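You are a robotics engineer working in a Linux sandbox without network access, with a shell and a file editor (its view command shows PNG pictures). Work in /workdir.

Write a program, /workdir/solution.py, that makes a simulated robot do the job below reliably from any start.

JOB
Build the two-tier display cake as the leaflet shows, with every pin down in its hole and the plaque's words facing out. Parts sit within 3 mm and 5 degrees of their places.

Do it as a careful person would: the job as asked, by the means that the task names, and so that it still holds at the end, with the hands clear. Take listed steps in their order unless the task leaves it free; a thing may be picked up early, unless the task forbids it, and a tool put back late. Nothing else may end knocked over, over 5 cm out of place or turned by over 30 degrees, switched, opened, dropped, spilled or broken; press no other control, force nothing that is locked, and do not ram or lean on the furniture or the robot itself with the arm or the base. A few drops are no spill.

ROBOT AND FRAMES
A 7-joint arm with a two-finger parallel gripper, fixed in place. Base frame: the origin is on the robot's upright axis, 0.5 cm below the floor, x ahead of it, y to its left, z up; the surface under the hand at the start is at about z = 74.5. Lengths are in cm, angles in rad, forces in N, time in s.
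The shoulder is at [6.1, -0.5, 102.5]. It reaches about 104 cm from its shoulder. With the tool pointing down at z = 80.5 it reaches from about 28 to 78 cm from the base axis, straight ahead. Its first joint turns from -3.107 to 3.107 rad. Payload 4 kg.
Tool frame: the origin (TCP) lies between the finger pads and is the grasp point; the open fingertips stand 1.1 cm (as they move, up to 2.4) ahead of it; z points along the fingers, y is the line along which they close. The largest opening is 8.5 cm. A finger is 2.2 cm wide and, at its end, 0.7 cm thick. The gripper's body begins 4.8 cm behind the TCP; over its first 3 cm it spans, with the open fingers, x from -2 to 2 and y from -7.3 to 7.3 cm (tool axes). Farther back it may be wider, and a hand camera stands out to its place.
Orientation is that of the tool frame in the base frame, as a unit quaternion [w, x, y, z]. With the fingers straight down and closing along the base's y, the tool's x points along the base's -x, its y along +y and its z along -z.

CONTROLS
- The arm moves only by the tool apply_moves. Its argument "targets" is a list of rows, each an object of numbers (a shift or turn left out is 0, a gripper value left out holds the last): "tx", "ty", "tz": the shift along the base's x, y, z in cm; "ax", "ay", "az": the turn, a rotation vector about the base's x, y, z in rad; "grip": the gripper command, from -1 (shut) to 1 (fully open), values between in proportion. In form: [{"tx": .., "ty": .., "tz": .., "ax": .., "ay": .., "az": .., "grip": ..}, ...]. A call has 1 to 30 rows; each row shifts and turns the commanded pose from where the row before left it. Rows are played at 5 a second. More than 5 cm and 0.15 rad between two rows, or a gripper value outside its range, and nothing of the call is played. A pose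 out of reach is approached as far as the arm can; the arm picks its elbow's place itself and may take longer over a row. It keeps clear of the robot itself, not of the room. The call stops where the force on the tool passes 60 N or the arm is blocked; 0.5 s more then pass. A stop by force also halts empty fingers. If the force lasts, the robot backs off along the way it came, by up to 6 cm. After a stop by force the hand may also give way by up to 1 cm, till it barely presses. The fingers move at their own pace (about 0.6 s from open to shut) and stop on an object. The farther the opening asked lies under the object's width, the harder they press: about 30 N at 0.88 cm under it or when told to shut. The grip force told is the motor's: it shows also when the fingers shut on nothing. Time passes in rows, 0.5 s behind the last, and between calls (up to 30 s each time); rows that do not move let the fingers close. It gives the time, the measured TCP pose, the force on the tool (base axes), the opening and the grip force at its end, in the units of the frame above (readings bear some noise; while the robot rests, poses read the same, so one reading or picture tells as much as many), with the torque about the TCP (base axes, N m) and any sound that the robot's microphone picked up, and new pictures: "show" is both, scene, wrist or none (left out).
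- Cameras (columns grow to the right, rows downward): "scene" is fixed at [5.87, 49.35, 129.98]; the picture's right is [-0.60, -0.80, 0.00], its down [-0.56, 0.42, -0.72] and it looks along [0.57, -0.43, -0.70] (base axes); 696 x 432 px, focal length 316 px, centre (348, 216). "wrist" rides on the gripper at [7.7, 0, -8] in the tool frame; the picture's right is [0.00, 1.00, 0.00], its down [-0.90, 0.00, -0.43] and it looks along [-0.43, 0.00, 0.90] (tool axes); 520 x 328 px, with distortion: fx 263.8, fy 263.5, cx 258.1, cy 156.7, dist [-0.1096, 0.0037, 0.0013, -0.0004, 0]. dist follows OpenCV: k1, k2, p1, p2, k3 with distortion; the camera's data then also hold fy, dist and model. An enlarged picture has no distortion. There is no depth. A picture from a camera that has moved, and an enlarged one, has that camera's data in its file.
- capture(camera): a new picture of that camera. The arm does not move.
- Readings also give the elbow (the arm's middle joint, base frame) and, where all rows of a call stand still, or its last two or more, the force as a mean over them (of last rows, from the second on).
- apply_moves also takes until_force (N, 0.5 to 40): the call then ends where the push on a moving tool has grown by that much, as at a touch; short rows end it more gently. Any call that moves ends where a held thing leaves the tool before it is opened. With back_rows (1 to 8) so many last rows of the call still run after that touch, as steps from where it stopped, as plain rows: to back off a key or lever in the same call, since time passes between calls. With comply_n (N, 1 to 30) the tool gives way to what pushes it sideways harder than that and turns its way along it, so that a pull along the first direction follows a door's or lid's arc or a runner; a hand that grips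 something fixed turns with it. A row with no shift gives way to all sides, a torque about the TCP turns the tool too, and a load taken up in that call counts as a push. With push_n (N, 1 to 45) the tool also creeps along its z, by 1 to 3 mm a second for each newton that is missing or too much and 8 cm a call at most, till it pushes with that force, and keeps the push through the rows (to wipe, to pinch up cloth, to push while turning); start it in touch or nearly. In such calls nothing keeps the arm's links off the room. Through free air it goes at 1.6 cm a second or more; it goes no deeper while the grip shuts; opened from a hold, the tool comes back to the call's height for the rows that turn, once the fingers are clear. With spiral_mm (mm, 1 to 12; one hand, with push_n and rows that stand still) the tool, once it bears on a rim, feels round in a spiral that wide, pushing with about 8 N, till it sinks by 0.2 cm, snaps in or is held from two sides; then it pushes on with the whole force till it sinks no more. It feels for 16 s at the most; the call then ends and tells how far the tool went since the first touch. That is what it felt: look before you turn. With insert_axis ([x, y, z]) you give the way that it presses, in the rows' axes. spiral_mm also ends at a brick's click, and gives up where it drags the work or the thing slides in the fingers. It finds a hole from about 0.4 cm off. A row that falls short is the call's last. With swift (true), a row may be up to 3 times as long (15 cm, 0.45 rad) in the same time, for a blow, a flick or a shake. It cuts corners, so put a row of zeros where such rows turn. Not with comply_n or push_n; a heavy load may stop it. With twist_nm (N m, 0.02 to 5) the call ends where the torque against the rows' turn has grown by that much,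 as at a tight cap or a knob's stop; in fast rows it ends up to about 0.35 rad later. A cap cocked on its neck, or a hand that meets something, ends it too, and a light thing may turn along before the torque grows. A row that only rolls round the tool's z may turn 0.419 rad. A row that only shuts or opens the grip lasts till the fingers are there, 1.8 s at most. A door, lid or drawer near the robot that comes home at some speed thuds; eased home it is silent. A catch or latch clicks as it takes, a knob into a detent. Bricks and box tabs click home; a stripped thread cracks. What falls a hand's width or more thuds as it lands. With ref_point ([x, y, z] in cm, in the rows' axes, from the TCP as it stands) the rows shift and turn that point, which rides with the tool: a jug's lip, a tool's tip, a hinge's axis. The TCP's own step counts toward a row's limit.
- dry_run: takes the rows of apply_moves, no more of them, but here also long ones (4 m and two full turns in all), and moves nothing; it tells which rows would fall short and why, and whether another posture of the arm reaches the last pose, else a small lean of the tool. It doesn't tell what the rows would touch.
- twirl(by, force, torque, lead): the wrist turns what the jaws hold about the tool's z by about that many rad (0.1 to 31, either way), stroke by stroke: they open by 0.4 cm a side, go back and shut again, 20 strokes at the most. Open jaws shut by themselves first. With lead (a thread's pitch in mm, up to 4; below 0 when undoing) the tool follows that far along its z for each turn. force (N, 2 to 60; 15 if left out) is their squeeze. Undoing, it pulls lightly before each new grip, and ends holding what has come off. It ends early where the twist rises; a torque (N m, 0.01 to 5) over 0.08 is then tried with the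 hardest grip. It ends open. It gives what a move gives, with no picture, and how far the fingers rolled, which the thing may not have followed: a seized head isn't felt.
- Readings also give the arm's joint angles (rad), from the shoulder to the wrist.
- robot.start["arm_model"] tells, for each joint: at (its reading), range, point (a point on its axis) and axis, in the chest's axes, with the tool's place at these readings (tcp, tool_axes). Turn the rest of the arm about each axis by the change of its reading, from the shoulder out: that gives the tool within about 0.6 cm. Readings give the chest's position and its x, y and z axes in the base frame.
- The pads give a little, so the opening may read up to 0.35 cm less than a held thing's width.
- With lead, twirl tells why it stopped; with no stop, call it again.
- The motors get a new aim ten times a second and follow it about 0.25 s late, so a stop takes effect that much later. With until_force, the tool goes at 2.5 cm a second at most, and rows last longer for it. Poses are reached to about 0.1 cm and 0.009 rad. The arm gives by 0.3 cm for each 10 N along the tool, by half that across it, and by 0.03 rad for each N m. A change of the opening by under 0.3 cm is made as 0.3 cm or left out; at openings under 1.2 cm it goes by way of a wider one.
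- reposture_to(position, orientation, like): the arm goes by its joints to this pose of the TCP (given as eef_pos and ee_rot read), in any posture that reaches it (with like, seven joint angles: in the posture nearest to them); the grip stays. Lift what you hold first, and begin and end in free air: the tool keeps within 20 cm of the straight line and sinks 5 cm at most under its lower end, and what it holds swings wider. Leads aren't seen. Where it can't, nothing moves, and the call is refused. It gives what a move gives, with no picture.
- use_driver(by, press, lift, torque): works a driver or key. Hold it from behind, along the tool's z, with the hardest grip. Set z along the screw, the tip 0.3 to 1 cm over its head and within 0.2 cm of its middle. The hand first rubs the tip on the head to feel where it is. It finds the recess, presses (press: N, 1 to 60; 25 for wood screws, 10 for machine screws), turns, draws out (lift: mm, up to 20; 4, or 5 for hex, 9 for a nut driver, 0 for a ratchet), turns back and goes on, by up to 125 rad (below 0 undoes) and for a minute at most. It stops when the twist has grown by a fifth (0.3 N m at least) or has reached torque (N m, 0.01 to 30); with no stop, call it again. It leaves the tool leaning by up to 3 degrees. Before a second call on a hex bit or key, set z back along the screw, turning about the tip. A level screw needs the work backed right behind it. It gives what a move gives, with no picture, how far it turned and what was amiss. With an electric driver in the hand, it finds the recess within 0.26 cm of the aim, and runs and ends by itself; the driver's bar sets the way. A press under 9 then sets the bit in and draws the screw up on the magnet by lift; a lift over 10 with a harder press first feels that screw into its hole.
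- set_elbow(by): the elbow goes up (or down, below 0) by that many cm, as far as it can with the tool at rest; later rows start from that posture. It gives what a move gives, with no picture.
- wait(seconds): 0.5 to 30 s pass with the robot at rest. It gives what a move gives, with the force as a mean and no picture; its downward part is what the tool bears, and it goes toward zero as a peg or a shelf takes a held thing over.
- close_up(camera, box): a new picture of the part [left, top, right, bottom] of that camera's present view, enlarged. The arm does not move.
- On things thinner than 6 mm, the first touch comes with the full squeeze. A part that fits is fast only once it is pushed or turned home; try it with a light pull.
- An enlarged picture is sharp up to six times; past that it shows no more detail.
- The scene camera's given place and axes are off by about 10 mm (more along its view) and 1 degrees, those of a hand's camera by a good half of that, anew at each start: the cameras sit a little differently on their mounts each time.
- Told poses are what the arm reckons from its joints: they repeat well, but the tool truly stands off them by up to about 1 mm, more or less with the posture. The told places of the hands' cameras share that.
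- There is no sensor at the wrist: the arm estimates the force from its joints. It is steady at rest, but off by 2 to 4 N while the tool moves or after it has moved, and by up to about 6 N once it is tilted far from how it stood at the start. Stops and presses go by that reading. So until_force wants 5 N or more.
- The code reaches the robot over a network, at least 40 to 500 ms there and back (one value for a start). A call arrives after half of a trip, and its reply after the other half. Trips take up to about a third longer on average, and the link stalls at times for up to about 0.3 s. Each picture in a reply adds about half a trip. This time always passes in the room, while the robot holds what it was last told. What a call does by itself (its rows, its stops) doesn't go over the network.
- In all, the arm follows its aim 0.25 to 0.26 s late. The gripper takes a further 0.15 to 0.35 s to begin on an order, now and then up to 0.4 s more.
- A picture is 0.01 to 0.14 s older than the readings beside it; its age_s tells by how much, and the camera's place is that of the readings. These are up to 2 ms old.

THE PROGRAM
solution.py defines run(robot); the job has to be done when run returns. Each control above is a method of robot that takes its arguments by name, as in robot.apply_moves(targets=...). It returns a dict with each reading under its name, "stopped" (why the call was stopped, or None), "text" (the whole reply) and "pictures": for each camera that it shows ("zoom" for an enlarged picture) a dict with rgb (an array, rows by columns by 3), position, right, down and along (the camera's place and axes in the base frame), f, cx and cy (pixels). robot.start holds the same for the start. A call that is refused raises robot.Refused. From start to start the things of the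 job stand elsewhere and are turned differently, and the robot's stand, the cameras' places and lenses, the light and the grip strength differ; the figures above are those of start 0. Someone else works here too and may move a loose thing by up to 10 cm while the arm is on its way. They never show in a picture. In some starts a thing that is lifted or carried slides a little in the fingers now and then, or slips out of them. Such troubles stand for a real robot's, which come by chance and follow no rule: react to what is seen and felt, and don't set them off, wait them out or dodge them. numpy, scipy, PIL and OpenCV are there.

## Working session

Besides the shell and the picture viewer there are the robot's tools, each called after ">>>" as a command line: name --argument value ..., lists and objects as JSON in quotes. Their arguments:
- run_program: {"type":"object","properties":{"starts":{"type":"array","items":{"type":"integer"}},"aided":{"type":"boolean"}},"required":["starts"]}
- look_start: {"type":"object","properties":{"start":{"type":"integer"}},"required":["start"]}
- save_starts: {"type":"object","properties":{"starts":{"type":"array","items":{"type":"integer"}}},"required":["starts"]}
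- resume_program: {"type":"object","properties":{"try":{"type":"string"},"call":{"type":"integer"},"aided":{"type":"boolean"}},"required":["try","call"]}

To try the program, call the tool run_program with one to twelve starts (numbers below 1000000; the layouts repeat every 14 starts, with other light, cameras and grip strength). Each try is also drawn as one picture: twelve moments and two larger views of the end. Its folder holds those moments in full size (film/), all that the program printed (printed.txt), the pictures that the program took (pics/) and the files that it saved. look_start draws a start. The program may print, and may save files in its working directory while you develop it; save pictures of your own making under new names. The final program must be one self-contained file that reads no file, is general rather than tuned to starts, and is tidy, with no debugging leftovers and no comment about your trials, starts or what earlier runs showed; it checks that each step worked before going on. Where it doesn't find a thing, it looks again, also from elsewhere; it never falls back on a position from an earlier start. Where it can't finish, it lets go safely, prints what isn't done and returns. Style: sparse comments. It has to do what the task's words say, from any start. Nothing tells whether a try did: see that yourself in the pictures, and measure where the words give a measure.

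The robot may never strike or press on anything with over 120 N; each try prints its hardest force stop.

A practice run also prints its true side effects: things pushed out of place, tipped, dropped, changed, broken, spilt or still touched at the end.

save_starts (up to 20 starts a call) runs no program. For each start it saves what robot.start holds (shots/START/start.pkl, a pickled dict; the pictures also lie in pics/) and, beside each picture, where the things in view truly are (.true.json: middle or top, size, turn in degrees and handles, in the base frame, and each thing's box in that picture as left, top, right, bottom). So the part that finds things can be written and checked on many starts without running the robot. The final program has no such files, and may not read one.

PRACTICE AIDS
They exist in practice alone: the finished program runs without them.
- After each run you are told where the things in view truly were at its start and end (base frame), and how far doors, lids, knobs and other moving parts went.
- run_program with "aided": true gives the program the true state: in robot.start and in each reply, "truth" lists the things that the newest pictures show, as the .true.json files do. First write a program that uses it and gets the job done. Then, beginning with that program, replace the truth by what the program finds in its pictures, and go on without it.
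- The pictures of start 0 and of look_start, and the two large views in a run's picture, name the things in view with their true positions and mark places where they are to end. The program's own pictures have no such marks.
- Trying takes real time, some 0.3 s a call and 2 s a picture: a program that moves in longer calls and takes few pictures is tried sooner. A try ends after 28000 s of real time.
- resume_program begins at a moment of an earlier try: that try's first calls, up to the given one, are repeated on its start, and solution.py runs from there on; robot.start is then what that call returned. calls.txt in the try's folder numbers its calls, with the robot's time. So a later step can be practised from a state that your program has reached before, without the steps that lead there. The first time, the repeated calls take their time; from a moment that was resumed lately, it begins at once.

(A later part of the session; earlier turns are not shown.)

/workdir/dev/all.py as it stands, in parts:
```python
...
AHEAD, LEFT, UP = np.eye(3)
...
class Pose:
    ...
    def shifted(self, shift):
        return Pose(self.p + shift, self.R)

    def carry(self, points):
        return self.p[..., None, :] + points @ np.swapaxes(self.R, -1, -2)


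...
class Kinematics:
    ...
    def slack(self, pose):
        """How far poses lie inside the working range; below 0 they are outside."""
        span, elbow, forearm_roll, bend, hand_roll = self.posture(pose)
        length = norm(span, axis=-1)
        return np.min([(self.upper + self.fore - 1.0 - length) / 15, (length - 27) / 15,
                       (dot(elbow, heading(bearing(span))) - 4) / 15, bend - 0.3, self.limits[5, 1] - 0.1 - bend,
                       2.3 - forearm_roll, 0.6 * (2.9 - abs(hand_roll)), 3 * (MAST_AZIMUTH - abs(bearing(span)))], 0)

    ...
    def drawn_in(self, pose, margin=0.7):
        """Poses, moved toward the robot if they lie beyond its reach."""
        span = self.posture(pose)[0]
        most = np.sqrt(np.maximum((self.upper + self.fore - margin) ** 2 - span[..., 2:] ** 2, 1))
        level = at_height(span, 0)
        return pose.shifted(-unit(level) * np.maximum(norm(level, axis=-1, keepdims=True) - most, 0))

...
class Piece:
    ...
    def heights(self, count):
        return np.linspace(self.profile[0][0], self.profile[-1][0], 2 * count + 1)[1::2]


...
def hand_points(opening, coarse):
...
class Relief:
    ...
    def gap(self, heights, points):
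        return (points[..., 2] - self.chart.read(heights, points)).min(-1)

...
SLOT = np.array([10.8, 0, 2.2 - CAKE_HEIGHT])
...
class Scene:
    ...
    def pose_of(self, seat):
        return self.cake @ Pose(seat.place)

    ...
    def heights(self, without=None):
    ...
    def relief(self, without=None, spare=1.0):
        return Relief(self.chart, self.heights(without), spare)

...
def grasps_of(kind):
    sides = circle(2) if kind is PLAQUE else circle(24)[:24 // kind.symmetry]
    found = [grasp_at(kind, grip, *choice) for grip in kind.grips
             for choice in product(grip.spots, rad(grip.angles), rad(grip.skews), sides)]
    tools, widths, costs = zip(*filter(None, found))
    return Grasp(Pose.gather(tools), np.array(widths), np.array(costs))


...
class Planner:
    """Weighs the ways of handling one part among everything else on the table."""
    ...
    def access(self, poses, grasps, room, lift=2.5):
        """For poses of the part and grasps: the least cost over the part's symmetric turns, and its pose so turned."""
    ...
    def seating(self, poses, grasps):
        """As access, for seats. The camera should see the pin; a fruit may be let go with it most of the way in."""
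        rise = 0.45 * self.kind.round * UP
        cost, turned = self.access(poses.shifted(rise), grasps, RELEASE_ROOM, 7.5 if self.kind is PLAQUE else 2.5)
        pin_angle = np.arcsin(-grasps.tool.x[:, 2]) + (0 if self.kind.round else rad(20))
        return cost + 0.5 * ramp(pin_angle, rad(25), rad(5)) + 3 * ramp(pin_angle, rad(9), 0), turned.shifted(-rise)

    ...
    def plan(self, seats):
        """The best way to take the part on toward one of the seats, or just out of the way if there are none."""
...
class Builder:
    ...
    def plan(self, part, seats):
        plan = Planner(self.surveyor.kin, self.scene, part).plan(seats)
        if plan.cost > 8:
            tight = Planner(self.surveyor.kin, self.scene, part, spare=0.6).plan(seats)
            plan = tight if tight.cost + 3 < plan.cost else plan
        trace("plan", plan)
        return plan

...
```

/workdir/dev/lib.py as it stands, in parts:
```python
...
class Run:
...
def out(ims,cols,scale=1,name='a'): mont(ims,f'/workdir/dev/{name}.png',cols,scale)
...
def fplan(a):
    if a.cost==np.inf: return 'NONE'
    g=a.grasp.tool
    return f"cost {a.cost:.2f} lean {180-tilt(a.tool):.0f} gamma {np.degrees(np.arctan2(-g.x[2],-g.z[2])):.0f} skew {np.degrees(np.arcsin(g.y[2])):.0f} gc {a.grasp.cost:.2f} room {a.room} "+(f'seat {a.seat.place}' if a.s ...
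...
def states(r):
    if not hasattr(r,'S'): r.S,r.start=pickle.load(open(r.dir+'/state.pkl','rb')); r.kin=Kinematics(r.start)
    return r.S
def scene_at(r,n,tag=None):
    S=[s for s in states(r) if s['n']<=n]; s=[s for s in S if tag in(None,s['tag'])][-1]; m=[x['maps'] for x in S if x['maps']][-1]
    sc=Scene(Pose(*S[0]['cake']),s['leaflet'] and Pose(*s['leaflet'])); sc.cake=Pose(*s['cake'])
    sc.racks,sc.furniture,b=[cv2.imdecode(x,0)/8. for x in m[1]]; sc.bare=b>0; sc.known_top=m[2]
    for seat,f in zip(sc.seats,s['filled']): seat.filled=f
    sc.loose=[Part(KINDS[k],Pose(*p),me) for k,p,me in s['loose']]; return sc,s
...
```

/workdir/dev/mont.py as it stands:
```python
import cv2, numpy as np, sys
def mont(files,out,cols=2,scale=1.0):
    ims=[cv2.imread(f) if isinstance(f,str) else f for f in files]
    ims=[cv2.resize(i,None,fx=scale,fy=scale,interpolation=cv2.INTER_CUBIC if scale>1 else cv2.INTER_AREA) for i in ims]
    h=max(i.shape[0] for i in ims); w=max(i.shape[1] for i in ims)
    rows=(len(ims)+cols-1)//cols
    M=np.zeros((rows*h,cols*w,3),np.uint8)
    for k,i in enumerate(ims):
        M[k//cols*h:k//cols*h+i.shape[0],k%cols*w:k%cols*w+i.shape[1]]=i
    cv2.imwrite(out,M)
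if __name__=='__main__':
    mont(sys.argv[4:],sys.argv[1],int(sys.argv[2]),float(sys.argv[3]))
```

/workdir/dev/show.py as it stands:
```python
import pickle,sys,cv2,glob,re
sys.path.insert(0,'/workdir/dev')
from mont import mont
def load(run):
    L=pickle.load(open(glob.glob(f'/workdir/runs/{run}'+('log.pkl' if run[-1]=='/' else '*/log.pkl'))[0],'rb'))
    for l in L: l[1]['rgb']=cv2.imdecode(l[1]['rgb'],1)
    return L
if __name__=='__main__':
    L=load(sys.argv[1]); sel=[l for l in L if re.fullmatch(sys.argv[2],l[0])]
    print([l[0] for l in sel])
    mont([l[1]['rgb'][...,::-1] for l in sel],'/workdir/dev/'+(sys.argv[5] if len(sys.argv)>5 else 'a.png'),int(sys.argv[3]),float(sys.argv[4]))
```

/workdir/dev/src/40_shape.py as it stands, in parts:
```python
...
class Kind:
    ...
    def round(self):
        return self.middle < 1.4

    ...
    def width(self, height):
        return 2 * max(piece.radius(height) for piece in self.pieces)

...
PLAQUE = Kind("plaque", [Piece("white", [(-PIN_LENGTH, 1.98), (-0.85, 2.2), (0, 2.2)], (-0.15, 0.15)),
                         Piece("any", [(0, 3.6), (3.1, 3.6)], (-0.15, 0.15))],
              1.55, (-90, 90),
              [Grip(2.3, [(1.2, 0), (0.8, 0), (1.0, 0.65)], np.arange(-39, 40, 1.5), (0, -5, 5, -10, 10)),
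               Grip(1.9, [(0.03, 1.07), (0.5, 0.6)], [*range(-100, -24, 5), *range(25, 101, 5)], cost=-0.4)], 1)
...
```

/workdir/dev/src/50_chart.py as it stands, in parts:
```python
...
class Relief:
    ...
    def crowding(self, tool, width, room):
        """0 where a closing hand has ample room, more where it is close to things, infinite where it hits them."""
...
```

```bash
cd /workdir && cat > dev/t_p110.py <<'E'
from lib import *
r=Run('043_start110'); S=states(r)
for n in (63,84,104):
    sc,_=scene_at(r,n,'plan'); part=[p for p in sc.loose if p.kind is PLAQUE][0]
    print(n,part.pose.p,part.pose.x, sc.plaque_stand)
    sc.plaque_stand=part.pose
    for spare in (1,.6,.4,.3):
        P=Planner(r.kin,sc,part,spare); g=grasps_of(PLAQUE)
        final = np.flatnonzero((abs(g.tool.y[:, 2]) < 0.2) & (g.tool.z[:, 2] < -0.45))
        seat=P.seating(sc.pose_of(sc.seats[0])[None],g[final])[0][0]
        take=P.access(part.pose[None],g,1.3)[0][0]
        print(' spare',spare,fplan(P.plan(sc.seats[:1])))
        if n==63 and spare in(1,.4):
          for k,c in zip(final,seat):
            t=g.tool[k]; tool=sc.pose_of(sc.seats[0])@t
            print('   ',k,g.width[k],'z',t.z,'x',t.x,'p',t.p,'take',round(take[k],2),'seat',round(c,2),'slack',[round(float(r.kin.slack(s)),2) for s in (tool,tool.shifted(7.5*UP),r.kin.drawn_in(tool.shifted(12.5*UP),1.5))],'crowd',P.relief.crowding(tool[None],g.width[k],.8))
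E
python3 dev/t_p110.py | cut -c1-200 | head -150; sed -n 70,140p dev/src/50_chart.py; grep -n "PLAQUE = " -A8 dev/src/40_shape.py
```

```text
63 [69.36 13.74 76.6 ] [-0.99 -0.13 -0.  ] None
 spare 1 NONE
    0 7.2 z [ 0.63  0.   -0.78] x [0.78 0.   0.63] p [-0.23  0.    2.59] take inf seat inf slack [-0.05, -0.04, -0.04] crowd [inf]
    1 7.2 z [-0.63  0.   -0.78] x [-0.78  0.    0.63] p [ 0.23 -0.    2.59] take inf seat inf slack [-0.4, -0.13, -0.0] crowd [inf]
    2 7.2 z [ 0.63 -0.07 -0.77] x [0.78 0.05 0.63] p [-0.23  0.03  2.59] take inf seat inf slack [-0.1, -0.09, -0.08] crowd [inf]
    3 7.2 z [-0.63  0.07 -0.77] x [-0.78 -0.05  0.63] p [ 0.23 -0.03  2.59] take inf seat inf slack [-0.21, 0.12, 0.08] crowd [inf]
    4 7.2 z [ 0.63  0.07 -0.77] x [ 0.78 -0.05  0.63] p [-0.23 -0.03  2.59] take inf seat inf slack [-0.01, -0.0, 0.0] crowd [inf]
    5 7.2 z [-0.63 -0.07 -0.77] x [-0.78  0.05  0.63] p [0.23 0.03 2.59] take inf seat inf slack [-0.59, -0.43, -0.06] crowd [inf]
    6 7.2 z [ 0.63 -0.13 -0.77] x [0.78 0.11 0.62] p [-0.23  0.05  2.58] take inf seat inf slack [-0.14, -0.13, -0.12] crowd [inf]
    7 7.2 z [-0.63  0.13 -0.77] x [-0.78 -0.11  0.62] p [ 0.23 -0.05  2.58] take inf seat inf slack [-0.02, 0.19, 0.18] crowd [inf]
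    8 7.2 z [ 0.63  0.13 -0.77] x [ 0.78 -0.11  0.62] p [-0.23 -0.05  2.58] take inf seat inf slack [0.04, 0.04, -0.01] crowd [inf]
    9 7.2 z [-0.63 -0.13 -0.77] x [-0.78  0.11  0.62] p [0.23 0.05 2.58] take inf seat inf slack [-0.76, -0.72, -0.59] crowd [inf]
    10 7.2 z [ 0.61  0.   -0.79] x [0.79 0.   0.61] p [-0.23  0.    2.59] take inf seat inf slack [-0.05, -0.04, -0.04] crowd [inf]
    11 7.2 z [-0.61  0.   -0.79] x [-0.79  0.    0.61] p [ 0.23 -0.    2.59] take inf seat inf slack [-0.39, -0.07, -0.03] crowd [inf]
    12 7.2 z [ 0.61 -0.07 -0.79] x [0.79 0.05 0.61] p [-0.23  0.03  2.59] take inf seat inf slack [-0.1, -0.09, -0.08] crowd [inf]
    13 7.2 z [-0.61  0.07 -0.79] x [-0.79 -0.05  0.61] p [ 0.23 -0.03  2.59] take inf seat inf slack [-0.18, 0.12, 0.06] crowd [inf]
    14 7.2 z [ 0.61  0.07 -0.79] x [ 0.79 -0.05  0.61] p [-0.23 -0.03  2.59] take inf seat inf slack [-0.01, -0.0, 0.0] crowd [inf]
    15 7.2 z [-0.61 -0.07 -0.79] x [-0.79  0.05  0.61] p [0.23 0.03 2.59] take inf seat inf slack [-0.59, -0.4, -0.11] crowd [inf]
    16 7.2 z [ 0.61 -0.14 -0.78] x [0.79 0.11 0.6 ] p [-0.23  0.05  2.59] take inf seat inf slack [-0.14, -0.13, -0.12] crowd [inf]
    17 7.2 z [-0.61  0.14 -0.78] x [-0.79 -0.11  0.6 ] p [ 0.23 -0.05  2.59] take inf seat inf slack [0.02, 0.19, 0.16] crowd [inf]
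    18 7.2 z [ 0.61  0.14 -0.78] x [ 0.79 -0.11  0.6 ] p [-0.23 -0.05  2.59] take inf seat inf slack [0.04, 0.04, 0.02] crowd [inf]
    19 7.2 z [-0.61 -0.14 -0.78] x [-0.79  0.11  0.6 ] p [0.23 0.05 2.59] take inf seat inf slack [-0.78, -0.74, -0.61] crowd [inf]
    20 7.2 z [ 0.59  0.   -0.81] x [0.81 0.   0.59] p [-0.22  0.    2.6 ] take inf seat inf slack [-0.05, -0.05, -0.04] crowd [inf]
    21 7.2 z [-0.59  0.   -0.81] x [-0.81  0.    0.59] p [ 0.22 -0.    2.6 ] take inf seat inf slack [-0.38, 0.01, -0.05] crowd [inf]
    22 7.2 z [ 0.59 -0.07 -0.81] x [0.81 0.05 0.59] p [-0.22  0.03  2.6 ] take inf seat inf slack [-0.1, -0.09, -0.08] crowd [inf]
    23 7.2 z [-0.59  0.07 -0.81] x [-0.81 -0.05  0.59] p [ 0.22 -0.03  2.6 ] take inf seat inf slack [-0.15, 0.08, 0.05] crowd [inf]
    24 7.2 z [ 0.59  0.07 -0.81] x [ 0.81 -0.05  0.59] p [-0.22 -0.03  2.6 ] take inf seat inf slack [-0.01, -0.0, 0.0] crowd [inf]
    25 7.2 z [-0.59 -0.07 -0.81] x [-0.81  0.05  0.59] p [0.22 0.03 2.6 ] take inf seat inf slack [-0.6, -0.37, -0.15] crowd [inf]
    26 7.2 z [ 0.59 -0.14 -0.8 ] x [0.81 0.1  0.58] p [-0.22  0.05  2.6 ] take inf seat inf slack [-0.14, -0.13, -0.12] crowd [inf]
    27 7.2 z [-0.59  0.14 -0.8 ] x [-0.81 -0.1   0.58] p [ 0.22 -0.05  2.6 ] take inf seat inf slack [0.07, 0.16, 0.16] crowd [inf]
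    28 7.2 z [ 0.59  0.14 -0.8 ] x [ 0.81 -0.1   0.58] p [-0.22 -0.05  2.6 ] take inf seat inf slack [0.04, 0.04, 0.04] crowd [inf]
    29 7.2 z [-0.59 -0.14 -0.8 ] x [-0.81  0.1   0.58] p [0.22 0.05 2.6 ] take inf seat inf slack [-0.8, -0.77, -0.62] crowd [inf]
    30 7.2 z [ 0.57  0.   -0.82] x [0.82 0.   0.57] p [-0.21  0.    2.61] take inf seat inf slack [-0.05, -0.05, -0.04] crowd [inf]
    31 7.2 z [-0.57  0.   -0.82] x [-0.82  0.    0.57] p [ 0.21 -0.    2.61] take inf seat inf slack [-0.36, -0.01, -0.07] crowd [inf]
    32 7.2 z [ 0.57 -0.07 -0.82] x [0.82 0.05 0.56] p [-0.21  0.03  2.6 ] take inf seat inf slack [-0.1, -0.09, -0.08] crowd [inf]
    33 7.2 z [-0.57  0.07 -0.82] x [-0.82 -0.05  0.56] p [ 0.21 -0.03  2.6 ] take inf seat inf slack [-0.11, 0.05, 0.05] crowd [inf]
    34 7.2 z [ 0.57  0.07 -0.82] x [ 0.82 -0.05  0.56] p [-0.21 -0.03  2.6 ] take inf seat inf slack [-0.01, -0.0, 0.0] crowd [inf]
    35 7.2 z [-0.57 -0.07 -0.82] x [-0.82  0.05  0.56] p [0.21 0.03 2.6 ] take inf seat inf slack [-0.6, -0.33, -0.18] crowd [inf]
    36 7.2 z [ 0.57 -0.14 -0.81] x [0.82 0.1  0.56] p [-0.21  0.05  2.6 ] take inf seat inf slack [-0.14, -0.14, -0.12] crowd [inf]
    37 7.2 z [-0.57  0.14 -0.81] x [-0.82 -0.1   0.56] p [ 0.21 -0.05  2.6 ] take inf seat inf slack [0.12, 0.14, 0.15] crowd [inf]
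    38 7.2 z [ 0.57  0.14 -0.81] x [ 0.82 -0.1   0.56] p [-0.21 -0.05  2.6 ] take inf seat inf slack [0.04, 0.04, 0.04] crowd [inf]
    39 7.2 z [-0.57 -0.14 -0.81] x [-0.82  0.1   0.56] p [0.21 0.05 2.6 ] take inf seat inf slack [-0.82, -0.8, -0.66] crowd [inf]
    40 7.2 z [ 0.54  0.   -0.84] x [0.84 0.   0.54] p [-0.2   0.    2.61] take inf seat inf slack [-0.05, -0.04, -0.04] crowd [inf]
    41 7.2 z [-0.54  0.   -0.84] x [-0.84  0.    0.54] p [ 0.2  -0.    2.61] take inf seat inf slack [-0.33, -0.05, -0.07] crowd [inf]
    42 7.2 z [ 0.54 -0.07 -0.84] x [0.84 0.05 0.54] p [-0.2   0.03  2.61] take inf seat inf slack [-0.1, -0.09, -0.08] crowd [inf]
    43 7.2 z [-0.54  0.07 -0.84] x [-0.84 -0.05  0.54] p [ 0.2  -0.03  2.61] take inf seat inf slack [-0.06, 0.03, 0.05] crowd [inf]
    44 7.2 z [ 0.54  0.07 -0.84] x [ 0.84 -0.05  0.54] p [-0.2  -0.03  2.61] take inf seat inf slack [-0.01, -0.0, 0.0] crowd [inf]
    45 7.2 z [-0.54 -0.07 -0.84] x [-0.84  0.05  0.54] p [0.2  0.03 2.61] take inf seat inf slack [-0.6, -0.26, -0.18] crowd [inf]
    46 7.2 z [ 0.54 -0.15 -0.83] x [0.84 0.09 0.54] p [-0.2   0.05  2.61] take inf seat inf slack [-0.14, -0.14, -0.12] crowd [inf]
    47 7.2 z [-0.54  0.15 -0.83] x [-0.84 -0.09  0.54] p [ 0.2  -0.05  2.61] take inf seat inf slack [0.19, 0.12, 0.16] crowd [inf]
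    48 7.2 z [ 0.54  0.15 -0.83] x [ 0.84 -0.09  0.54] p [-0.2  -0.05  2.61] take inf seat inf slack [0.04, 0.04, 0.04] crowd [inf]
    49 7.2 z [-0.54 -0.15 -0.83] x [-0.84  0.09  0.54] p [0.2  0.05 2.61] take inf seat inf slack [-0.84, -0.83, -0.54] crowd [inf]
    50 7.2 z [ 0.52  0.   -0.85] x [0.85 0.   0.52] p [-0.19  0.    2.62] take inf seat inf slack [-0.05, -0.04, -0.04] crowd [inf]
    51 7.2 z [-0.52  0.   -0.85] x [-0.85  0.    0.52] p [ 0.19 -0.    2.62] take inf seat inf slack [-0.3, -0.09, -0.06] crowd [inf]
    52 7.2 z [ 0.52 -0.07 -0.85] x [0.85 0.05 0.52] p [-0.19  0.03  2.62] take inf seat inf slack [-0.1, -0.09, -0.08] crowd [inf]
    53 7.2 z [-0.52  0.07 -0.85] x [-0.85 -0.05  0.52] p [ 0.19 -0.03  2.62] take inf seat inf slack [0.0, 0.01, 0.06] crowd [inf]
    54 7.2 z [ 0.52  0.07 -0.85] x [ 0.85 -0.05  0.52] p [-0.19 -0.03  2.62] take inf seat inf slack [-0.0, 0.0, 0.0] crowd [inf]
    55 7.2 z [-0.52 -0.07 -0.85] x [-0.85  0.05  0.52] p [0.19 0.03 2.62] take inf seat inf slack [-0.6, -0.15, -0.17] crowd [inf]
    56 7.2 z [ 0.52 -0.15 -0.84] x [0.85 0.09 0.51] p [-0.19  0.05  2.61] take inf seat inf slack [-0.13, -0.14, -0.12] crowd [inf]
    57 7.2 z [-0.52  0.15 -0.84] x [-0.85 -0.09  0.51] p [ 0.19 -0.05  2.61] take inf seat inf slack [0.16, 0.11, 0.16] crowd [inf]
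    58 7.2 z [ 0.52  0.15 -0.84] x [ 0.85 -0.09  0.51] p [-0.19 -0.05  2.61] take inf seat inf slack [0.04, 0.04, 0.04] crowd [inf]
    59 7.2 z [-0.52 -0.15 -0.84] x [-0.85  0.09  0.51] p [0.19 0.05 2.61] take inf seat inf slack [-0.81, -0.75, -0.26] crowd [inf]
    60 7.2 z [ 0.5   0.   -0.87] x [0.87 0.   0.5 ] p [-0.19  0.    2.62] take inf seat inf slack [-0.05, -0.04, -0.04] crowd [inf]
    61 7.2 z [-0.5   0.   -0.87] x [-0.87  0.    0.5 ] p [ 0.19 -0.    2.62] take inf seat inf slack [-0.26, -0.11, -0.04] crowd [inf]
    62 7.2 z [ 0.5  -0.08 -0.86] x [0.87 0.04 0.5 ] p [-0.19  0.03  2.62] take inf seat inf slack [-0.1, -0.09, -0.08] crowd [inf]
    63 7.2 z [-0.5   0.08 -0.86] x [-0.87 -0.04  0.5 ] p [ 0.19 -0.03  2.62] take inf seat inf slack [0.07, -0.0, 0.07] crowd [inf]
    64 7.2 z [ 0.5   0.08 -0.86] x [ 0.87 -0.04  0.5 ] p [-0.19 -0.03  2.62] take inf seat inf slack [-0.0, 0.0, 0.0] crowd [inf]
    65 7.2 z [-0.5  -0.08 -0.86] x [-0.87  0.04  0.5 ] p [0.19 0.03 2.62] take inf seat inf slack [-0.6, -0.19, -0.14] crowd [inf]
    66 7.2 z [ 0.5  -0.15 -0.85] x [0.87 0.09 0.49] p [-0.19  0.06  2.62] take inf seat inf slack [-0.13, -0.14, -0.13] crowd [inf]
    67 7.2 z [-0.5   0.15 -0.85] x [-0.87 -0.09  0.49] p [ 0.19 -0.06  2.62] take inf seat inf slack [0.12, 0.1, 0.18] crowd [inf]
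    68 7.2 z [ 0.5   0.15 -0.85] x [ 0.87 -0.09  0.49] p [-0.19 -0.06  2.62] take inf seat inf slack [0.05, 0.05, 0.04] crowd [inf]
    69 7.2 z [-0.5  -0.15 -0.85] x [-0.87  0.09  0.49] p [0.19 0.06 2.62] take inf seat inf slack [-0.77, -0.6, -0.21] crowd [inf]
    70 7.2 z [ 0.48  0.   -0.88] x [0.88 0.   0.48] p [-0.18  0.    2.63] take inf seat inf slack [-0.05, -0.04, -0.04] crowd [inf]
    71 7.2 z [-0.48  0.   -0.88] x [-0.88  0.    0.48] p [ 0.18 -0.    2.63] take inf seat inf slack [-0.2, -0.12, -0.01] crowd [inf]
    72 7.2 z [ 0.48 -0.08 -0.88] x [0.88 0.04 0.48] p [-0.18  0.03  2.63] take inf seat inf slack [-0.11, -0.09, -0.08] crowd [inf]
    73 7.2 z [-0.48  0.08 -0.88] x [-0.88 -0.04  0.48] p [ 0.18 -0.03  2.63] take inf seat inf slack [0.03, -0.01, 0.09] crowd [inf]
    74 7.2 z [ 0.48  0.08 -0.88] x [ 0.88 -0.04  0.48] p [-0.18 -0.03  2.63] take inf seat inf slack [-0.0, 0.0, 0.01] crowd [inf]
    75 7.2 z [-0.48 -0.08 -0.88] x [-0.88  0.04  0.48] p [0.18 0.03 2.63] take inf seat inf slack [-0.6, -0.23, -0.11] crowd [inf]
    76 7.2 z [ 0.48 -0.15 -0.87] x [0.88 0.08 0.47] p [-0.18  0.06  2.62] take inf seat inf slack [-0.13, -0.14, -0.13] crowd [inf]
    77 7.2 z [-0.48  0.15 -0.87] x [-0.88 -0.08  0.47] p [ 0.18 -0.06  2.62] take inf seat inf slack [0.09, 0.1, 0.19] crowd [inf]
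    78 7.2 z [ 0.48  0.15 -0.87] x [ 0.88 -0.08  0.47] p [-0.18 -0.06  2.62] take inf seat inf slack [0.05, 0.05, 0.05] crowd [inf]
    79 7.2 z [-0.48 -0.15 -0.87] x [-0.88  0.08  0.47] p [0.18 0.06 2.62] take inf seat inf slack [-0.73, -0.27, -0.16] crowd [inf]
    80 7.2 z [ 0.45  0.   -0.89] x [0.89 0.   0.45] p [-0.17  0.    2.63] take inf seat inf slack [-0.05, -0.04, -0.04] crowd [inf]
    81 7.2 z [-0.45  0.   -0.89] x [-0.89  0.    0.45] p [ 0.17 -0.    2.63] take inf seat inf slack [-0.11, -0.11, 0.02] crowd [inf]
    82 7.2 z [ 0.45 -0.08 -0.89] x [0.89 0.04 0.45] p [-0.17  0.03  2.63] take inf seat inf slack [-0.11, -0.09, -0.08] crowd [inf]
    83 7.2 z [-0.45  0.08 -0.89] x [-0.89 -0.04  0.45] p [ 0.17 -0.03  2.63] take inf seat inf slack [-0.0, -0.0, 0.11] crowd [inf]
    84 7.2 z [ 0.45  0.08 -0.89] x [ 0.89 -0.04  0.45] p [-0.17 -0.03  2.63] take inf seat inf slack [0.0, 0.0, 0.01] crowd [inf]
    85 7.2 z [-0.45 -0.08 -0.89] x [-0.89  0.04  0.45] p [0.17 0.03 2.63] take inf seat inf slack [-0.6, -0.23, -0.07] crowd [inf]
    86 7.2 z [ 0.45 -0.15 -0.88] x [0.89 0.08 0.45] p [-0.17  0.06  2.63] take inf seat inf slack [-0.13, -0.14, -0.13] crowd [inf]
    87 7.2 z [-0.45  0.15 -0.88] x [-0.89 -0.08  0.45] p [ 0.17 -0.06  2.63] take inf seat inf slack [0.07, 0.11, 0.21] crowd [inf]
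    88 7.2 z [ 0.45  0.15 -0.88] x [ 0.89 -0.08  0.45] p [-0.17 -0.06  2.63] take inf seat inf slack [0.05, 0.05, 0.05] crowd [inf]
    89 7.2 z [-0.45 -0.15 -0.88] x [-0.89  0.08  0.45] p [0.17 0.06 2.63] take inf seat inf slack [-0.67, -0.25, -0.11] crowd [inf]
    90 7.2 z [ 0.43  0.   -0.9 ] x [0.9  0.   0.43] p [-0.16  0.    2.64] take inf seat inf slack [-0.05, -0.04, -0.04] crowd [inf]
    91 7.2 z [-0.43  0.   -0.9 ] x [-0.9   0.    0.43] p [ 0.16 -0.    2.64] take inf seat inf slack [-0.09, -0.1, 0.05] crowd [inf]
    92 7.2 z [ 0.43 -0.08 -0.9 ] x [0.9  0.04 0.43] p [-0.16  0.03  2.63] take inf seat inf slack [-0.11, -0.09, -0.08] crowd [inf]
    93 7.2 z [-0.43  0.08 -0.9 ] x [-0.9  -0.04  0.43] p [ 0.16 -0.03  2.63] take inf seat inf slack [-0.03, 0.01, 0.14] crowd [inf]
    94 7.2 z [ 0.43  0.08 -0.9 ] x [ 0.9  -0.04  0.43] p [-0.16 -0.03  2.63] take inf seat inf slack [0.0, 0.01, 0.01] crowd [inf]
    95 7.2 z [-0.43 -0.08 -0.9 ] x [-0.9   0.04  0.43] p [0.16 0.03 2.63] take inf seat inf slack [-0.59, -0.2, -0.03] crowd [inf]
    96 7.2 z [ 0.43 -0.16 -0.89] x [0.9  0.07 0.42] p [-0.16  0.06  2.63] take inf seat inf slack [-0.13, -0.14, -0.13] crowd [inf]
    97 7.2 z [-0.43  0.16 -0.89] x [-0.9  -0.07  0.42] p [ 0.16 -0.06  2.63] take inf seat inf slack [0.05, 0.12, 0.23] crowd [inf]
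    98 7.2 z [ 0.43  0.16 -0.89] x [ 0.9  -0.07  0.42] p [-0.16 -0.06  2.63] take inf seat inf slack [0.06, 0.05, 0.05] crowd [inf]
    99 7.2 z [-0.43 -0.16 -0.89] x [-0.9   0.07  0.42] p [0.16 0.06 2.63] take inf seat inf slack [-0.59, -0.23, -0.06] crowd [inf]
    100 7.2 z [ 0.41  0.   -0.91] x [0.91 0.   0.41] p [-0.15  0.    2.64] take inf seat inf slack [-0.05, -0.04, -0.03] crowd [inf]
    101 7.2 z [-0.41  0.   -0.91] x [-0.91  0.    0.41] p [ 0.15 -0.    2.64] take inf seat inf slack [-0.13, -0.07, 0.08] crowd [inf]
    102 7.2 z [ 0.41 -0.08 -0.91] x [0.91 0.04 0.41] p [-0.15  0.03  2.64] take inf seat inf slack [-0.11, -0.09, -0.08] crowd [inf]
    103 7.2 z [-0.41  0.08 -0.91] x [-0.91 -0.04  0.41] p [ 0.15 -0.03  2.64] take 1.12 seat inf slack [-0.06, 0.03, 0.17] crowd [inf]
    104 7.2 z [ 0.41  0.08 -0.91] x [ 0.91 -0.04  0.41] p [-0.15 -0.03  2.64] take inf seat inf slack [0.01, 0.01, 0.01] crowd [inf]
    105 7.2 z [-0.41 -0.08 -0.91] x [-0.91  0.04  0.41] p [0.15 0.03 2.64] take inf seat inf slack [-0.57, -0.16, 0.02] crowd [inf]
    106 7.2 z [ 0.41 -0.16 -0.9 ] x [0.91 0.07 0.4 ] p [-0.15  0.06  2.63] take inf seat inf slack [-0.13, -0.14, -0.13] crowd [inf]
    107 7.2 z [-0.41  0.16 -0.9 ] x [-0.91 -0.07  0.4 ] p [ 0.15 -0.06  2.63] take 1.37 seat inf slack [0.04, 0.14, 0.26] crowd [inf]
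    108 7.2 z [ 0.41  0.16 -0.9 ] x [ 0.91 -0.07  0.4 ] p [-0.15 -0.06  2.63] take inf seat inf slack [0.06, 0.06, 0.05] crowd [inf]
    109 7.2 z [-0.41 -0.16 -0.9 ] x [-0.91  0.07  0.4 ] p [0.15 0.06 2.63] take inf seat inf slack [-0.47, -0.19, -0.02] crowd [inf]
    110 7.2 z [ 0.38  0.   -0.92] x [0.92 0.   0.38] p [-0.14  0.    2.64] take inf seat inf slack [-0.05, -0.04, -0.03] crowd [inf]
    111 7.2 z [-0.38  0.   -0.92] x [-0.92  0.    0.38] p [ 0.14 -0.    2.64] take 0.86 seat inf slack [-0.16, -0.04, 0.12] crowd [inf]
    112 7.2 z [ 0.38 -0.08 -0.92] x [0.92 0.03 0.38] p [-0.14  0.03  2.64] take inf seat inf slack [-0.11, -0.09, -0.08] crowd [inf]
    113 7.2 z [-0.38  0.08 -0.92] x [-0.92 -0.03  0.38] p [ 0.14 -0.03  2.64] take 0.96 seat inf slack [-0.07, 0.06, 0.2] crowd [inf]
    114 7.2 z [ 0.38  0.08 -0.92] x [ 0.92 -0.03  0.38] p [-0.14 -0.03  2.64] take inf seat inf slack [0.01, 0.01, 0.01] crowd [inf]
    115 7.2 z [-0.38 -0.08 -0.92] x [-0.92  0.03  0.38] p [0.14 0.03 2.64] take 1.12 seat inf slack [-0.53, -0.12, 0.06] crowd [inf]
    116 7.2 z [ 0.38 -0.16 -0.91] x [0.92 0.07 0.38] p [-0.14  0.06  2.64] take inf seat inf slack [-0.12, -0.14, -0.13] crowd [inf]
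    117 7.2 z [-0.38  0.16 -0.91] x [-0.92 -0.07  0.38] p [ 0.14 -0.06  2.64] take 1.21 seat inf slack [0.04, 0.16, 0.28] crowd [inf]
    118 7.2 z [ 0.38  0.16 -0.91] x [ 0.92 -0.07  0.38] p [-0.14 -0.06  2.64] take inf seat inf slack [0.06, 0.06, 0.06] crowd [inf]
    119 7.2 z [-0.38 -0.16 -0.91] x [-0.92  0.07  0.38] p [0.14 0.06 2.64] take inf seat inf slack [-0.29, -0.14, 0.03] crowd [inf]
    120 7.2 z [ 0.36  0.   -0.93] x [0.93 0.   0.36] p [-0.13  0.    2.65] take inf seat inf slack [-0.05, -0.04, -0.03] crowd [inf]
    121 7.2 z [-0.36  0.   -0.93] x [-0.93  0.    0.36] p [ 0.13 -0.    2.65] take 0.68 seat inf slack [-0.18, -0.01, 0.16] crowd [inf]
    122 7.2 z [ 0.36 -0.08 -0.93] x [0.93 0.03 0.36] p [-0.13  0.03  2.65] take inf seat inf slack [-0.11, -0.09, -0.08] crowd [inf]
    123 7.2 z [-0.36  0.08 -0.93] x [-0.93 -0.03  0.36] p [ 0.13 -0.03  2.65] take 0.79 seat inf slack [-0.07, 0.08, 0.23] crowd [inf]
    124 7.2 z [ 0.36  0.08 -0.93] x [ 0.93 -0.03  0.36] p [-0.13 -0.03  2.65] take inf seat inf slack [0.01, 0.01, 0.01] crowd [inf]
    125 7.2 z [-0.36 -0.08 -0.93] x [-0.93  0.03  0.36] p [0.13 0.03 2.65] take 0.94 seat inf slack [-0.37, -0.07, 0.1] crowd [inf]
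    126 7.2 z [ 0.36 -0.16 -0.92] x [0.93 0.06 0.35] p [-0.13  0.06  2.64] take inf seat inf slack [-0.12, -0.14, -0.13] crowd [inf]
    127 7.2 z [-0.36  0.16 -0.92] x [-0.93 -0.06  0.35] p [ 0.13 -0.06  2.64] take 1.04 seat inf slack [0.04, 0.18, 0.31] crowd [inf]
    128 7.2 z [ 0.36  0.16 -0.92] x [ 0.93 -0.06  0.35] p [-0.13 -0.06  2.64] take inf seat inf slack [0.07, 0.06, 0.06] crowd [inf]
    129 7.2 z [-0.36 -0.16 -0.92] x [-0.93  0.06  0.35] p [0.13 0.06 2.64] take inf seat inf slack [-0.18, -0.09, 0.07] crowd [inf]
    130 7.2 z [ 0.33  0.   -0.94] x [0.94 0.   0.33] p [-0.12  0.    2.65] take inf seat inf slack [-0.04, -0.04, -0.03] crowd [inf]
    131 7.2 z [-0.33  0.   -0.94] x [-0.94  0.    0.33] p [ 0.12 -0.    2.65] take 0.51 seat inf slack [-0.17, 0.03, 0.19] crowd [inf]
    132 7.2 z [ 0.33 -0.08 -0.94] x [0.94 0.03 0.33] p [-0.12  0.03  2.65] take inf seat inf slack [-0.11, -0.09, -0.08] crowd [inf]
    133 7.2 z [-0.33  0.08 -0.94] x [-0.94 -0.03  0.33] p [ 0.12 -0.03  2.65] take 0.62 seat inf slack [-0.06, 0.11, 0.26] crowd [inf]
    134 7.2 z [ 0.33  0.08 -0.94] x [ 0.94 -0.03  0.33] p [-0.12 -0.03  2.65] take inf seat inf slack [0.02, 0.02, 0.02] crowd [inf]
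    135 7.2 z [-0.33 -0.08 -0.94] x [-0.94  0.03  0.33] p [0.12 0.03 2.65] take 0.76 seat inf slack [-0.28, -0.03, 0.14] crowd [inf]
    136 7.2 z [ 0.33 -0.16 -0.93] x [0.94 0.06 0.33] p [-0.12  0.06  2.64] take inf seat inf slack [-0.12, -0.14, -0.13] crowd [inf]
    137 7.2 z [-0.33  0.16 -0.93] x [-0.94 -0.06  0.33] p [ 0.12 -0.06  2.64] take 0.87 seat inf slack [0.05, 0.21, 0.34] crowd [inf]
    138 7.2 z [ 0.33  0.16 -0.93] x [ 0.94 -0.06  0.33] p [-0.12 -0.06  2.64] take inf seat inf slack [0.07, 0.07, 0.06] crowd [inf]
    139 7.2 z [-0.33 -0.16 -0.93] x [-0.94  0.06  0.33] p [0.12 0.06 2.64] take inf seat inf slack [-0.2, -0.05, 0.12] crowd [inf]
    140 7.2 z [ 0.31  0.   -0.95] x [0.95 0.   0.31] p [-0.11  0.    2.65] take inf seat inf slack [-0.04, -0.03, -0.03] crowd [inf]
    141 7.2 z [-0.31  0.   -0.95] x [-0.95  0.    0.31] p [ 0.11 -0.    2.65] take 0.33 seat inf slack [-0.15, 0.07, 0.23] crowd [inf]
    142 7.2 z [ 0.31 -0.08 -0.95] x [0.95 0.03 0.31] p [-0.11  0.03  2.65] take inf seat inf slack [-0.11, -0.09, -0.08] crowd [inf]
    143 7.2 z [-0.31  0.08 -0.95] x [-0.95 -0.03  0.31] p [ 0.11 -0.03  2.65] take 0.45 seat inf slack [-0.04, 0.15, 0.3] crowd [inf]
    144 7.2 z [ 0.31  0.08 -0.95] x [ 0.95 -0.03  0.31] p [-0.11 -0.03  2.65] take inf seat inf slack [0.02, 0.02, 0.02] crowd [inf]
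    145 7.2 z [-0.31 -0.08 -0.95] x [-0.95  0.03  0.31] p [0.11 0.03 2.65] take 0.58 seat inf slack [-0.23, 0.02, 0.18] crowd [inf]
    146 7.2 z [ 0.31 -0.17 -0.94] x [0.95 0.05 0.3 ] p [-0.11  0.06  2.65] take inf seat inf slack [-0.12, -0.14, -0.13] crowd [inf]
    147 7.2 z [-0.31  0.17 -0.94] x [-0.95 -0.05  0.3 ] p [ 0.11 -0.06  2.65] take 0.69 seat inf slack [0.06, 0.23, 0.37] crowd [inf]
        self.tight, self.near, self.far = (cv2.dilate(heights.astype(np.float32), chart.ring(0, margin))
                                           for margin in (0.25 * spare, 0.8 * spare, 2.5))

    def gap(self, heights, points):
        return (points[..., 2] - self.chart.read(heights, points)).min(-1)

    def crowding(self, tool, width, room):
        """0 where a closing hand has ample room, more where it is close to things, infinite where it hits them."""
        fingers, rest = hand_points(round(width + room, 1), False)
        shut = hand_points(round(width, 1), False)[0]
        fingers, rest = tool.carry(np.r_[fingers, shut[shut[:, 2] == shut[:, 2].max()]]), tool.carry(rest)
        hits = (self.gap(self.tight, fingers) < 0.3 * self.spare - 0.2) | (self.gap(self.near, rest) < 0.6 * self.spare)
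        close = ramp(self.gap(self.near, fingers), 0.25, -0.3) + ramp(self.gap(self.far, rest), 2.0, -1.0)
        return np.where(hits, np.inf, close)

    def roomy(self, tool, opening, load=NOTHING, margin=2.0):
        points = np.vstack(hand_points(round(opening, 1), True) + (load,))
        return self.gap(self.far if margin > 1 else self.near, tool.carry(points)) > margin

    def in_sight(self, point, eyes):
        line_of_sight = point + unit(eyes - point)[..., None, :] * np.arange(3.5, 20)[:, None]
        return self.gap(self.near, line_of_sight) > 0.5


105:PLAQUE = Kind("plaque", [Piece("white", [(-PIN_LENGTH, 1.98), (-0.85, 2.2), (0, 2.2)], (-0.15, 0.15)),
106-                         Piece("any", [(0, 3.6), (3.1, 3.6)], (-0.15, 0.15))],
107-              1.55, (-90, 90),
108-              [Grip(2.3, [(1.2, 0), (0.8, 0), (1.0, 0.65)], np.arange(-39, 40, 1.5), (0, -5, 5, -10, 10)),
109-               Grip(1.9, [(0.03, 1.07), (0.5, 0.6)], [*range(-100, -24, 5), *range(25, 101, 5)], cost=-0.4)], 1)
110-PILLAR = Kind("pillar", [Piece("white", [(-PIN_LENGTH, 0.26), (-0.83, 0.4), (0, 0.4)]),
111-                         Piece("white", [(0, 1.0), (0.3, 1.0), (0.65, 0.77)]),
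112-                         Piece("white", [(0.65, 0.77), (3.85, 0.77)]),
113-                         Piece("white", [(3.85, 0.77), (4.7, 1.0), (5.0, 1.0)])],Traceback (most recent call last):
  File "/workdir/dev/t_p110.py", line 16, in <module>
    print('   ',k,g.width[k],'z',t.z,'x',t.x,'p',t.p,'take',round(take[k],2),'seat',round(c,2),'slack',[round(float(r.kin.slack(s)),2) for s in (tool,tool.shifted(7.5*UP),r.kin.drawn_in(tool.shifted(12.5*UP),1.5))],'crowd',P.relief.crowding(tool[None],g.width[k],.8))
    ~~~~~^^^^^^^^^^^^^^^^^^^^^^^^^^^^^^^^^^^^^^^^^^^^^^^^^^^^^^^^^^^^^^^^^^^^^^^^^^^^^^^^^^^^^^^^^^^^^^^^^^^^^^^^^^^^^^^^^^^^^^^^^^^^^^^^^^^^^^^^^^^^^^^^^^^^^^^^^^^^^^^^^^^^^^^^^^^^^^^^^^^^^^^^^^^^^^^^^^^^^^^^^^^^^^^^^^^^^^^^^^^^^^^^^^^^^^^^^^^^^^^^^^^^^^^^^^^^^^^^^^
BrokenPipeError: [Errno 32] Broken pipe
```

```bash
cd /workdir && cat > dev/t_p110.py <<'E'
from lib import *
r=Run('043_start110'); S=states(r)
sc,_=scene_at(r,63,'plan'); part=[p for p in sc.loose if p.kind is PLAQUE][0]
g=grasps_of(PLAQUE); H=sc.heights(part)-sc.table
im=cv2.applyColorMap(np.clip(H*25,0,255).astype(np.uint8),cv2.COLORMAP_JET)
seat=sc.pose_of(sc.seats[0]); print(seat.p-[0,0,sc.table],SLOT)
for spare in (1,.6,.4,.3):
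  R=sc.relief(part,spare); tools=seat@g.tool
  f,rest=hand_points(8.0,False)
  gf=R.gap(R.tight,tools.carry(f)); gr=R.gap(R.near,tools.carry(rest))
  fin=(abs(g.tool.y[:, 2]) < 0.2) & (g.tool.z[:, 2] < -0.45)
  ok=fin&(gf>.3*spare-.2)&(gr>.6*spare)
  sl=np.min([r.kin.slack(s) for s in (tools,tools.shifted(7.5*UP),r.kin.drawn_in(tools.shifted(12.5*UP),1.5))],0)
  print(spare,fin.sum(),(fin&(gf>.3*spare-.2)).sum(),(fin&(gr>.6*spare)).sum(),ok.sum(),'slack',np.sort(sl[ok])[-6:],'need',.13*spare-.1)
  for k in np.flatnonzero(fin&(gr>.6*spare))[:14]: print('   ',k,g.tool.z[k],g.tool.p[k],round(gf[k],2),round(gr[k],2),round(sl[k],2))
out([im[::-1,::-1]],1)
E
python3 dev/t_p110.py | cut -c1-200 | head -70
```

```text
[33.96 35.59  2.2 ] [10.8  0.  -5.6]
1 1654 223 28 18 slack [-0.41 -0.41 -0.41 -0.41 -0.37 -0.37] need 0.03
    539 [-0.63 -0.13 -0.77] [0.49 0.1  2.89] 1.8 4.47 -0.76
    1056 [-0.63 -0.13 -0.77] [0.49 0.1  2.89] 1.8 4.47 -0.76
    1069 [-0.63 -0.13 -0.77] [0.86 0.01 2.33] 1.22 3.92 -0.76
    1079 [-0.61 -0.14 -0.78] [0.86 0.01 2.36] 1.25 4.01 -0.78
    1089 [-0.59 -0.14 -0.8 ] [0.86 0.01 2.38] 1.29 4.11 -0.79
    1099 [-0.57 -0.14 -0.81] [0.86 0.02 2.4 ] 1.32 4.2 -0.82
    1556 [-0.57 -0.14 -0.81] [0.86 0.02 2.4 ] 1.32 4.2 -0.82
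    1566 [-0.59 -0.14 -0.8 ] [0.86 0.01 2.38] 1.29 4.11 -0.79
    1576 [-0.61 -0.14 -0.78] [0.86 0.01 2.36] 1.25 4.01 -0.78
    1586 [-0.63 -0.13 -0.77] [0.86 0.01 2.33] 1.22 3.92 -0.76
    1607 [-0.87  0.   -0.5 ] [ 1.87 -0.    1.74] -0.31 2.4 -0.53
    1609 [-0.82  0.   -0.57] [ 1.88 -0.    1.91] -0.14 2.77 -0.45
    1611 [-0.77  0.   -0.64] [ 1.87 -0.    2.07] 0.03 3.12 -0.39
    1613 [-0.71  0.   -0.71] [ 1.85 -0.    2.23] 0.21 3.47 -0.41
0.6 1654 472 108 102 slack [-0.28 -0.28 -0.17 -0.17 -0.09 -0.09] need -0.022000000000000006
    5 [-0.63 -0.07 -0.77] [0.23 0.03 2.59] 1.08 3.66 -0.59
    9 [-0.63 -0.13 -0.77] [0.23 0.05 2.58] 1.49 4.17 -0.76
    19 [-0.61 -0.14 -0.78] [0.23 0.05 2.59] 1.5 4.25 -0.78
    29 [-0.59 -0.14 -0.8 ] [0.22 0.05 2.6 ] 1.51 4.32 -0.8
    39 [-0.57 -0.14 -0.81] [0.21 0.05 2.6 ] 1.52 4.4 -0.82
    49 [-0.54 -0.15 -0.83] [0.2  0.05 2.61] 1.53 4.48 -0.84
    486 [-0.54 -0.15 -0.83] [0.2  0.05 2.61] 1.53 4.48 -0.84
    496 [-0.57 -0.14 -0.81] [0.21 0.05 2.6 ] 1.52 4.4 -0.82
    506 [-0.59 -0.14 -0.8 ] [0.22 0.05 2.6 ] 1.51 4.32 -0.8
    516 [-0.61 -0.14 -0.78] [0.23 0.05 2.59] 1.5 4.25 -0.78
    522 [-0.63 -0.07 -0.77] [0.23 0.03 2.59] 1.08 3.66 -0.59
    526 [-0.63 -0.13 -0.77] [0.23 0.05 2.58] 1.49 4.17 -0.76
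    535 [-0.63 -0.07 -0.77] [0.49 0.05 2.9 ] 1.39 3.97 -0.59
    539 [-0.63 -0.13 -0.77] [0.49 0.1  2.89] 1.8 4.47 -0.76
0.4 1654 480 120 116 slack [-0.17 -0.17 -0.09 -0.09 -0.03 -0.03] need -0.048
    5 [-0.63 -0.07 -0.77] [0.23 0.03 2.59] 1.08 3.66 -0.59
    9 [-0.63 -0.13 -0.77] [0.23 0.05 2.58] 1.49 4.17 -0.76
    19 [-0.61 -0.14 -0.78] [0.23 0.05 2.59] 1.5 4.25 -0.78
    29 [-0.59 -0.14 -0.8 ] [0.22 0.05 2.6 ] 1.51 4.32 -0.8
    39 [-0.57 -0.14 -0.81] [0.21 0.05 2.6 ] 1.52 4.4 -0.82
    49 [-0.54 -0.15 -0.83] [0.2  0.05 2.61] 1.53 4.48 -0.84
    59 [-0.52 -0.15 -0.84] [0.19 0.05 2.61] 1.54 4.55 -0.81
    69 [-0.5  -0.15 -0.85] [0.19 0.06 2.62] 1.55 4.62 -0.77
    466 [-0.5  -0.15 -0.85] [0.19 0.06 2.62] 1.55 4.62 -0.77
    476 [-0.52 -0.15 -0.84] [0.19 0.05 2.61] 1.54 4.55 -0.81
    486 [-0.54 -0.15 -0.83] [0.2  0.05 2.61] 1.53 4.48 -0.84
    496 [-0.57 -0.14 -0.81] [0.21 0.05 2.6 ] 1.52 4.4 -0.82
    506 [-0.59 -0.14 -0.8 ] [0.22 0.05 2.6 ] 1.51 4.32 -0.8
    516 [-0.61 -0.14 -0.78] [0.23 0.05 2.59] 1.5 4.25 -0.78
0.3 1654 482 188 176 slack [-0.1  -0.1  -0.09 -0.09 -0.03 -0.03] need -0.061000000000000006
    1 [-0.63  0.   -0.78] [ 0.23 -0.    2.59] -16.56 3.14 -0.4
    5 [-0.63 -0.07 -0.77] [0.23 0.03 2.59] 1.08 3.66 -0.59
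    9 [-0.63 -0.13 -0.77] [0.23 0.05 2.58] 1.49 4.17 -0.76
    15 [-0.61 -0.07 -0.79] [0.23 0.03 2.59] 1.09 3.74 -0.59
    19 [-0.61 -0.14 -0.78] [0.23 0.05 2.59] 1.5 4.25 -0.78
    25 [-0.59 -0.07 -0.81] [0.22 0.03 2.6 ] 1.11 3.82 -0.6
    29 [-0.59 -0.14 -0.8 ] [0.22 0.05 2.6 ] 1.51 4.32 -0.8
    35 [-0.57 -0.07 -0.82] [0.21 0.03 2.6 ] -16.18 3.9 -0.6
    39 [-0.57 -0.14 -0.81] [0.21 0.05 2.6 ] 1.52 4.4 -0.82
    45 [-0.54 -0.07 -0.84] [0.2  0.03 2.61] -16.21 3.97 -0.6
    49 [-0.54 -0.15 -0.83] [0.2  0.05 2.61] 1.53 4.48 -0.84
    55 [-0.52 -0.07 -0.85] [0.19 0.03 2.62] -16.24 4.05 -0.6
    59 [-0.52 -0.15 -0.84] [0.19 0.05 2.61] 1.54 4.55 -0.81
    69 [-0.5  -0.15 -0.85] [0.19 0.06 2.62] 1.55 4.62 -0.77
```

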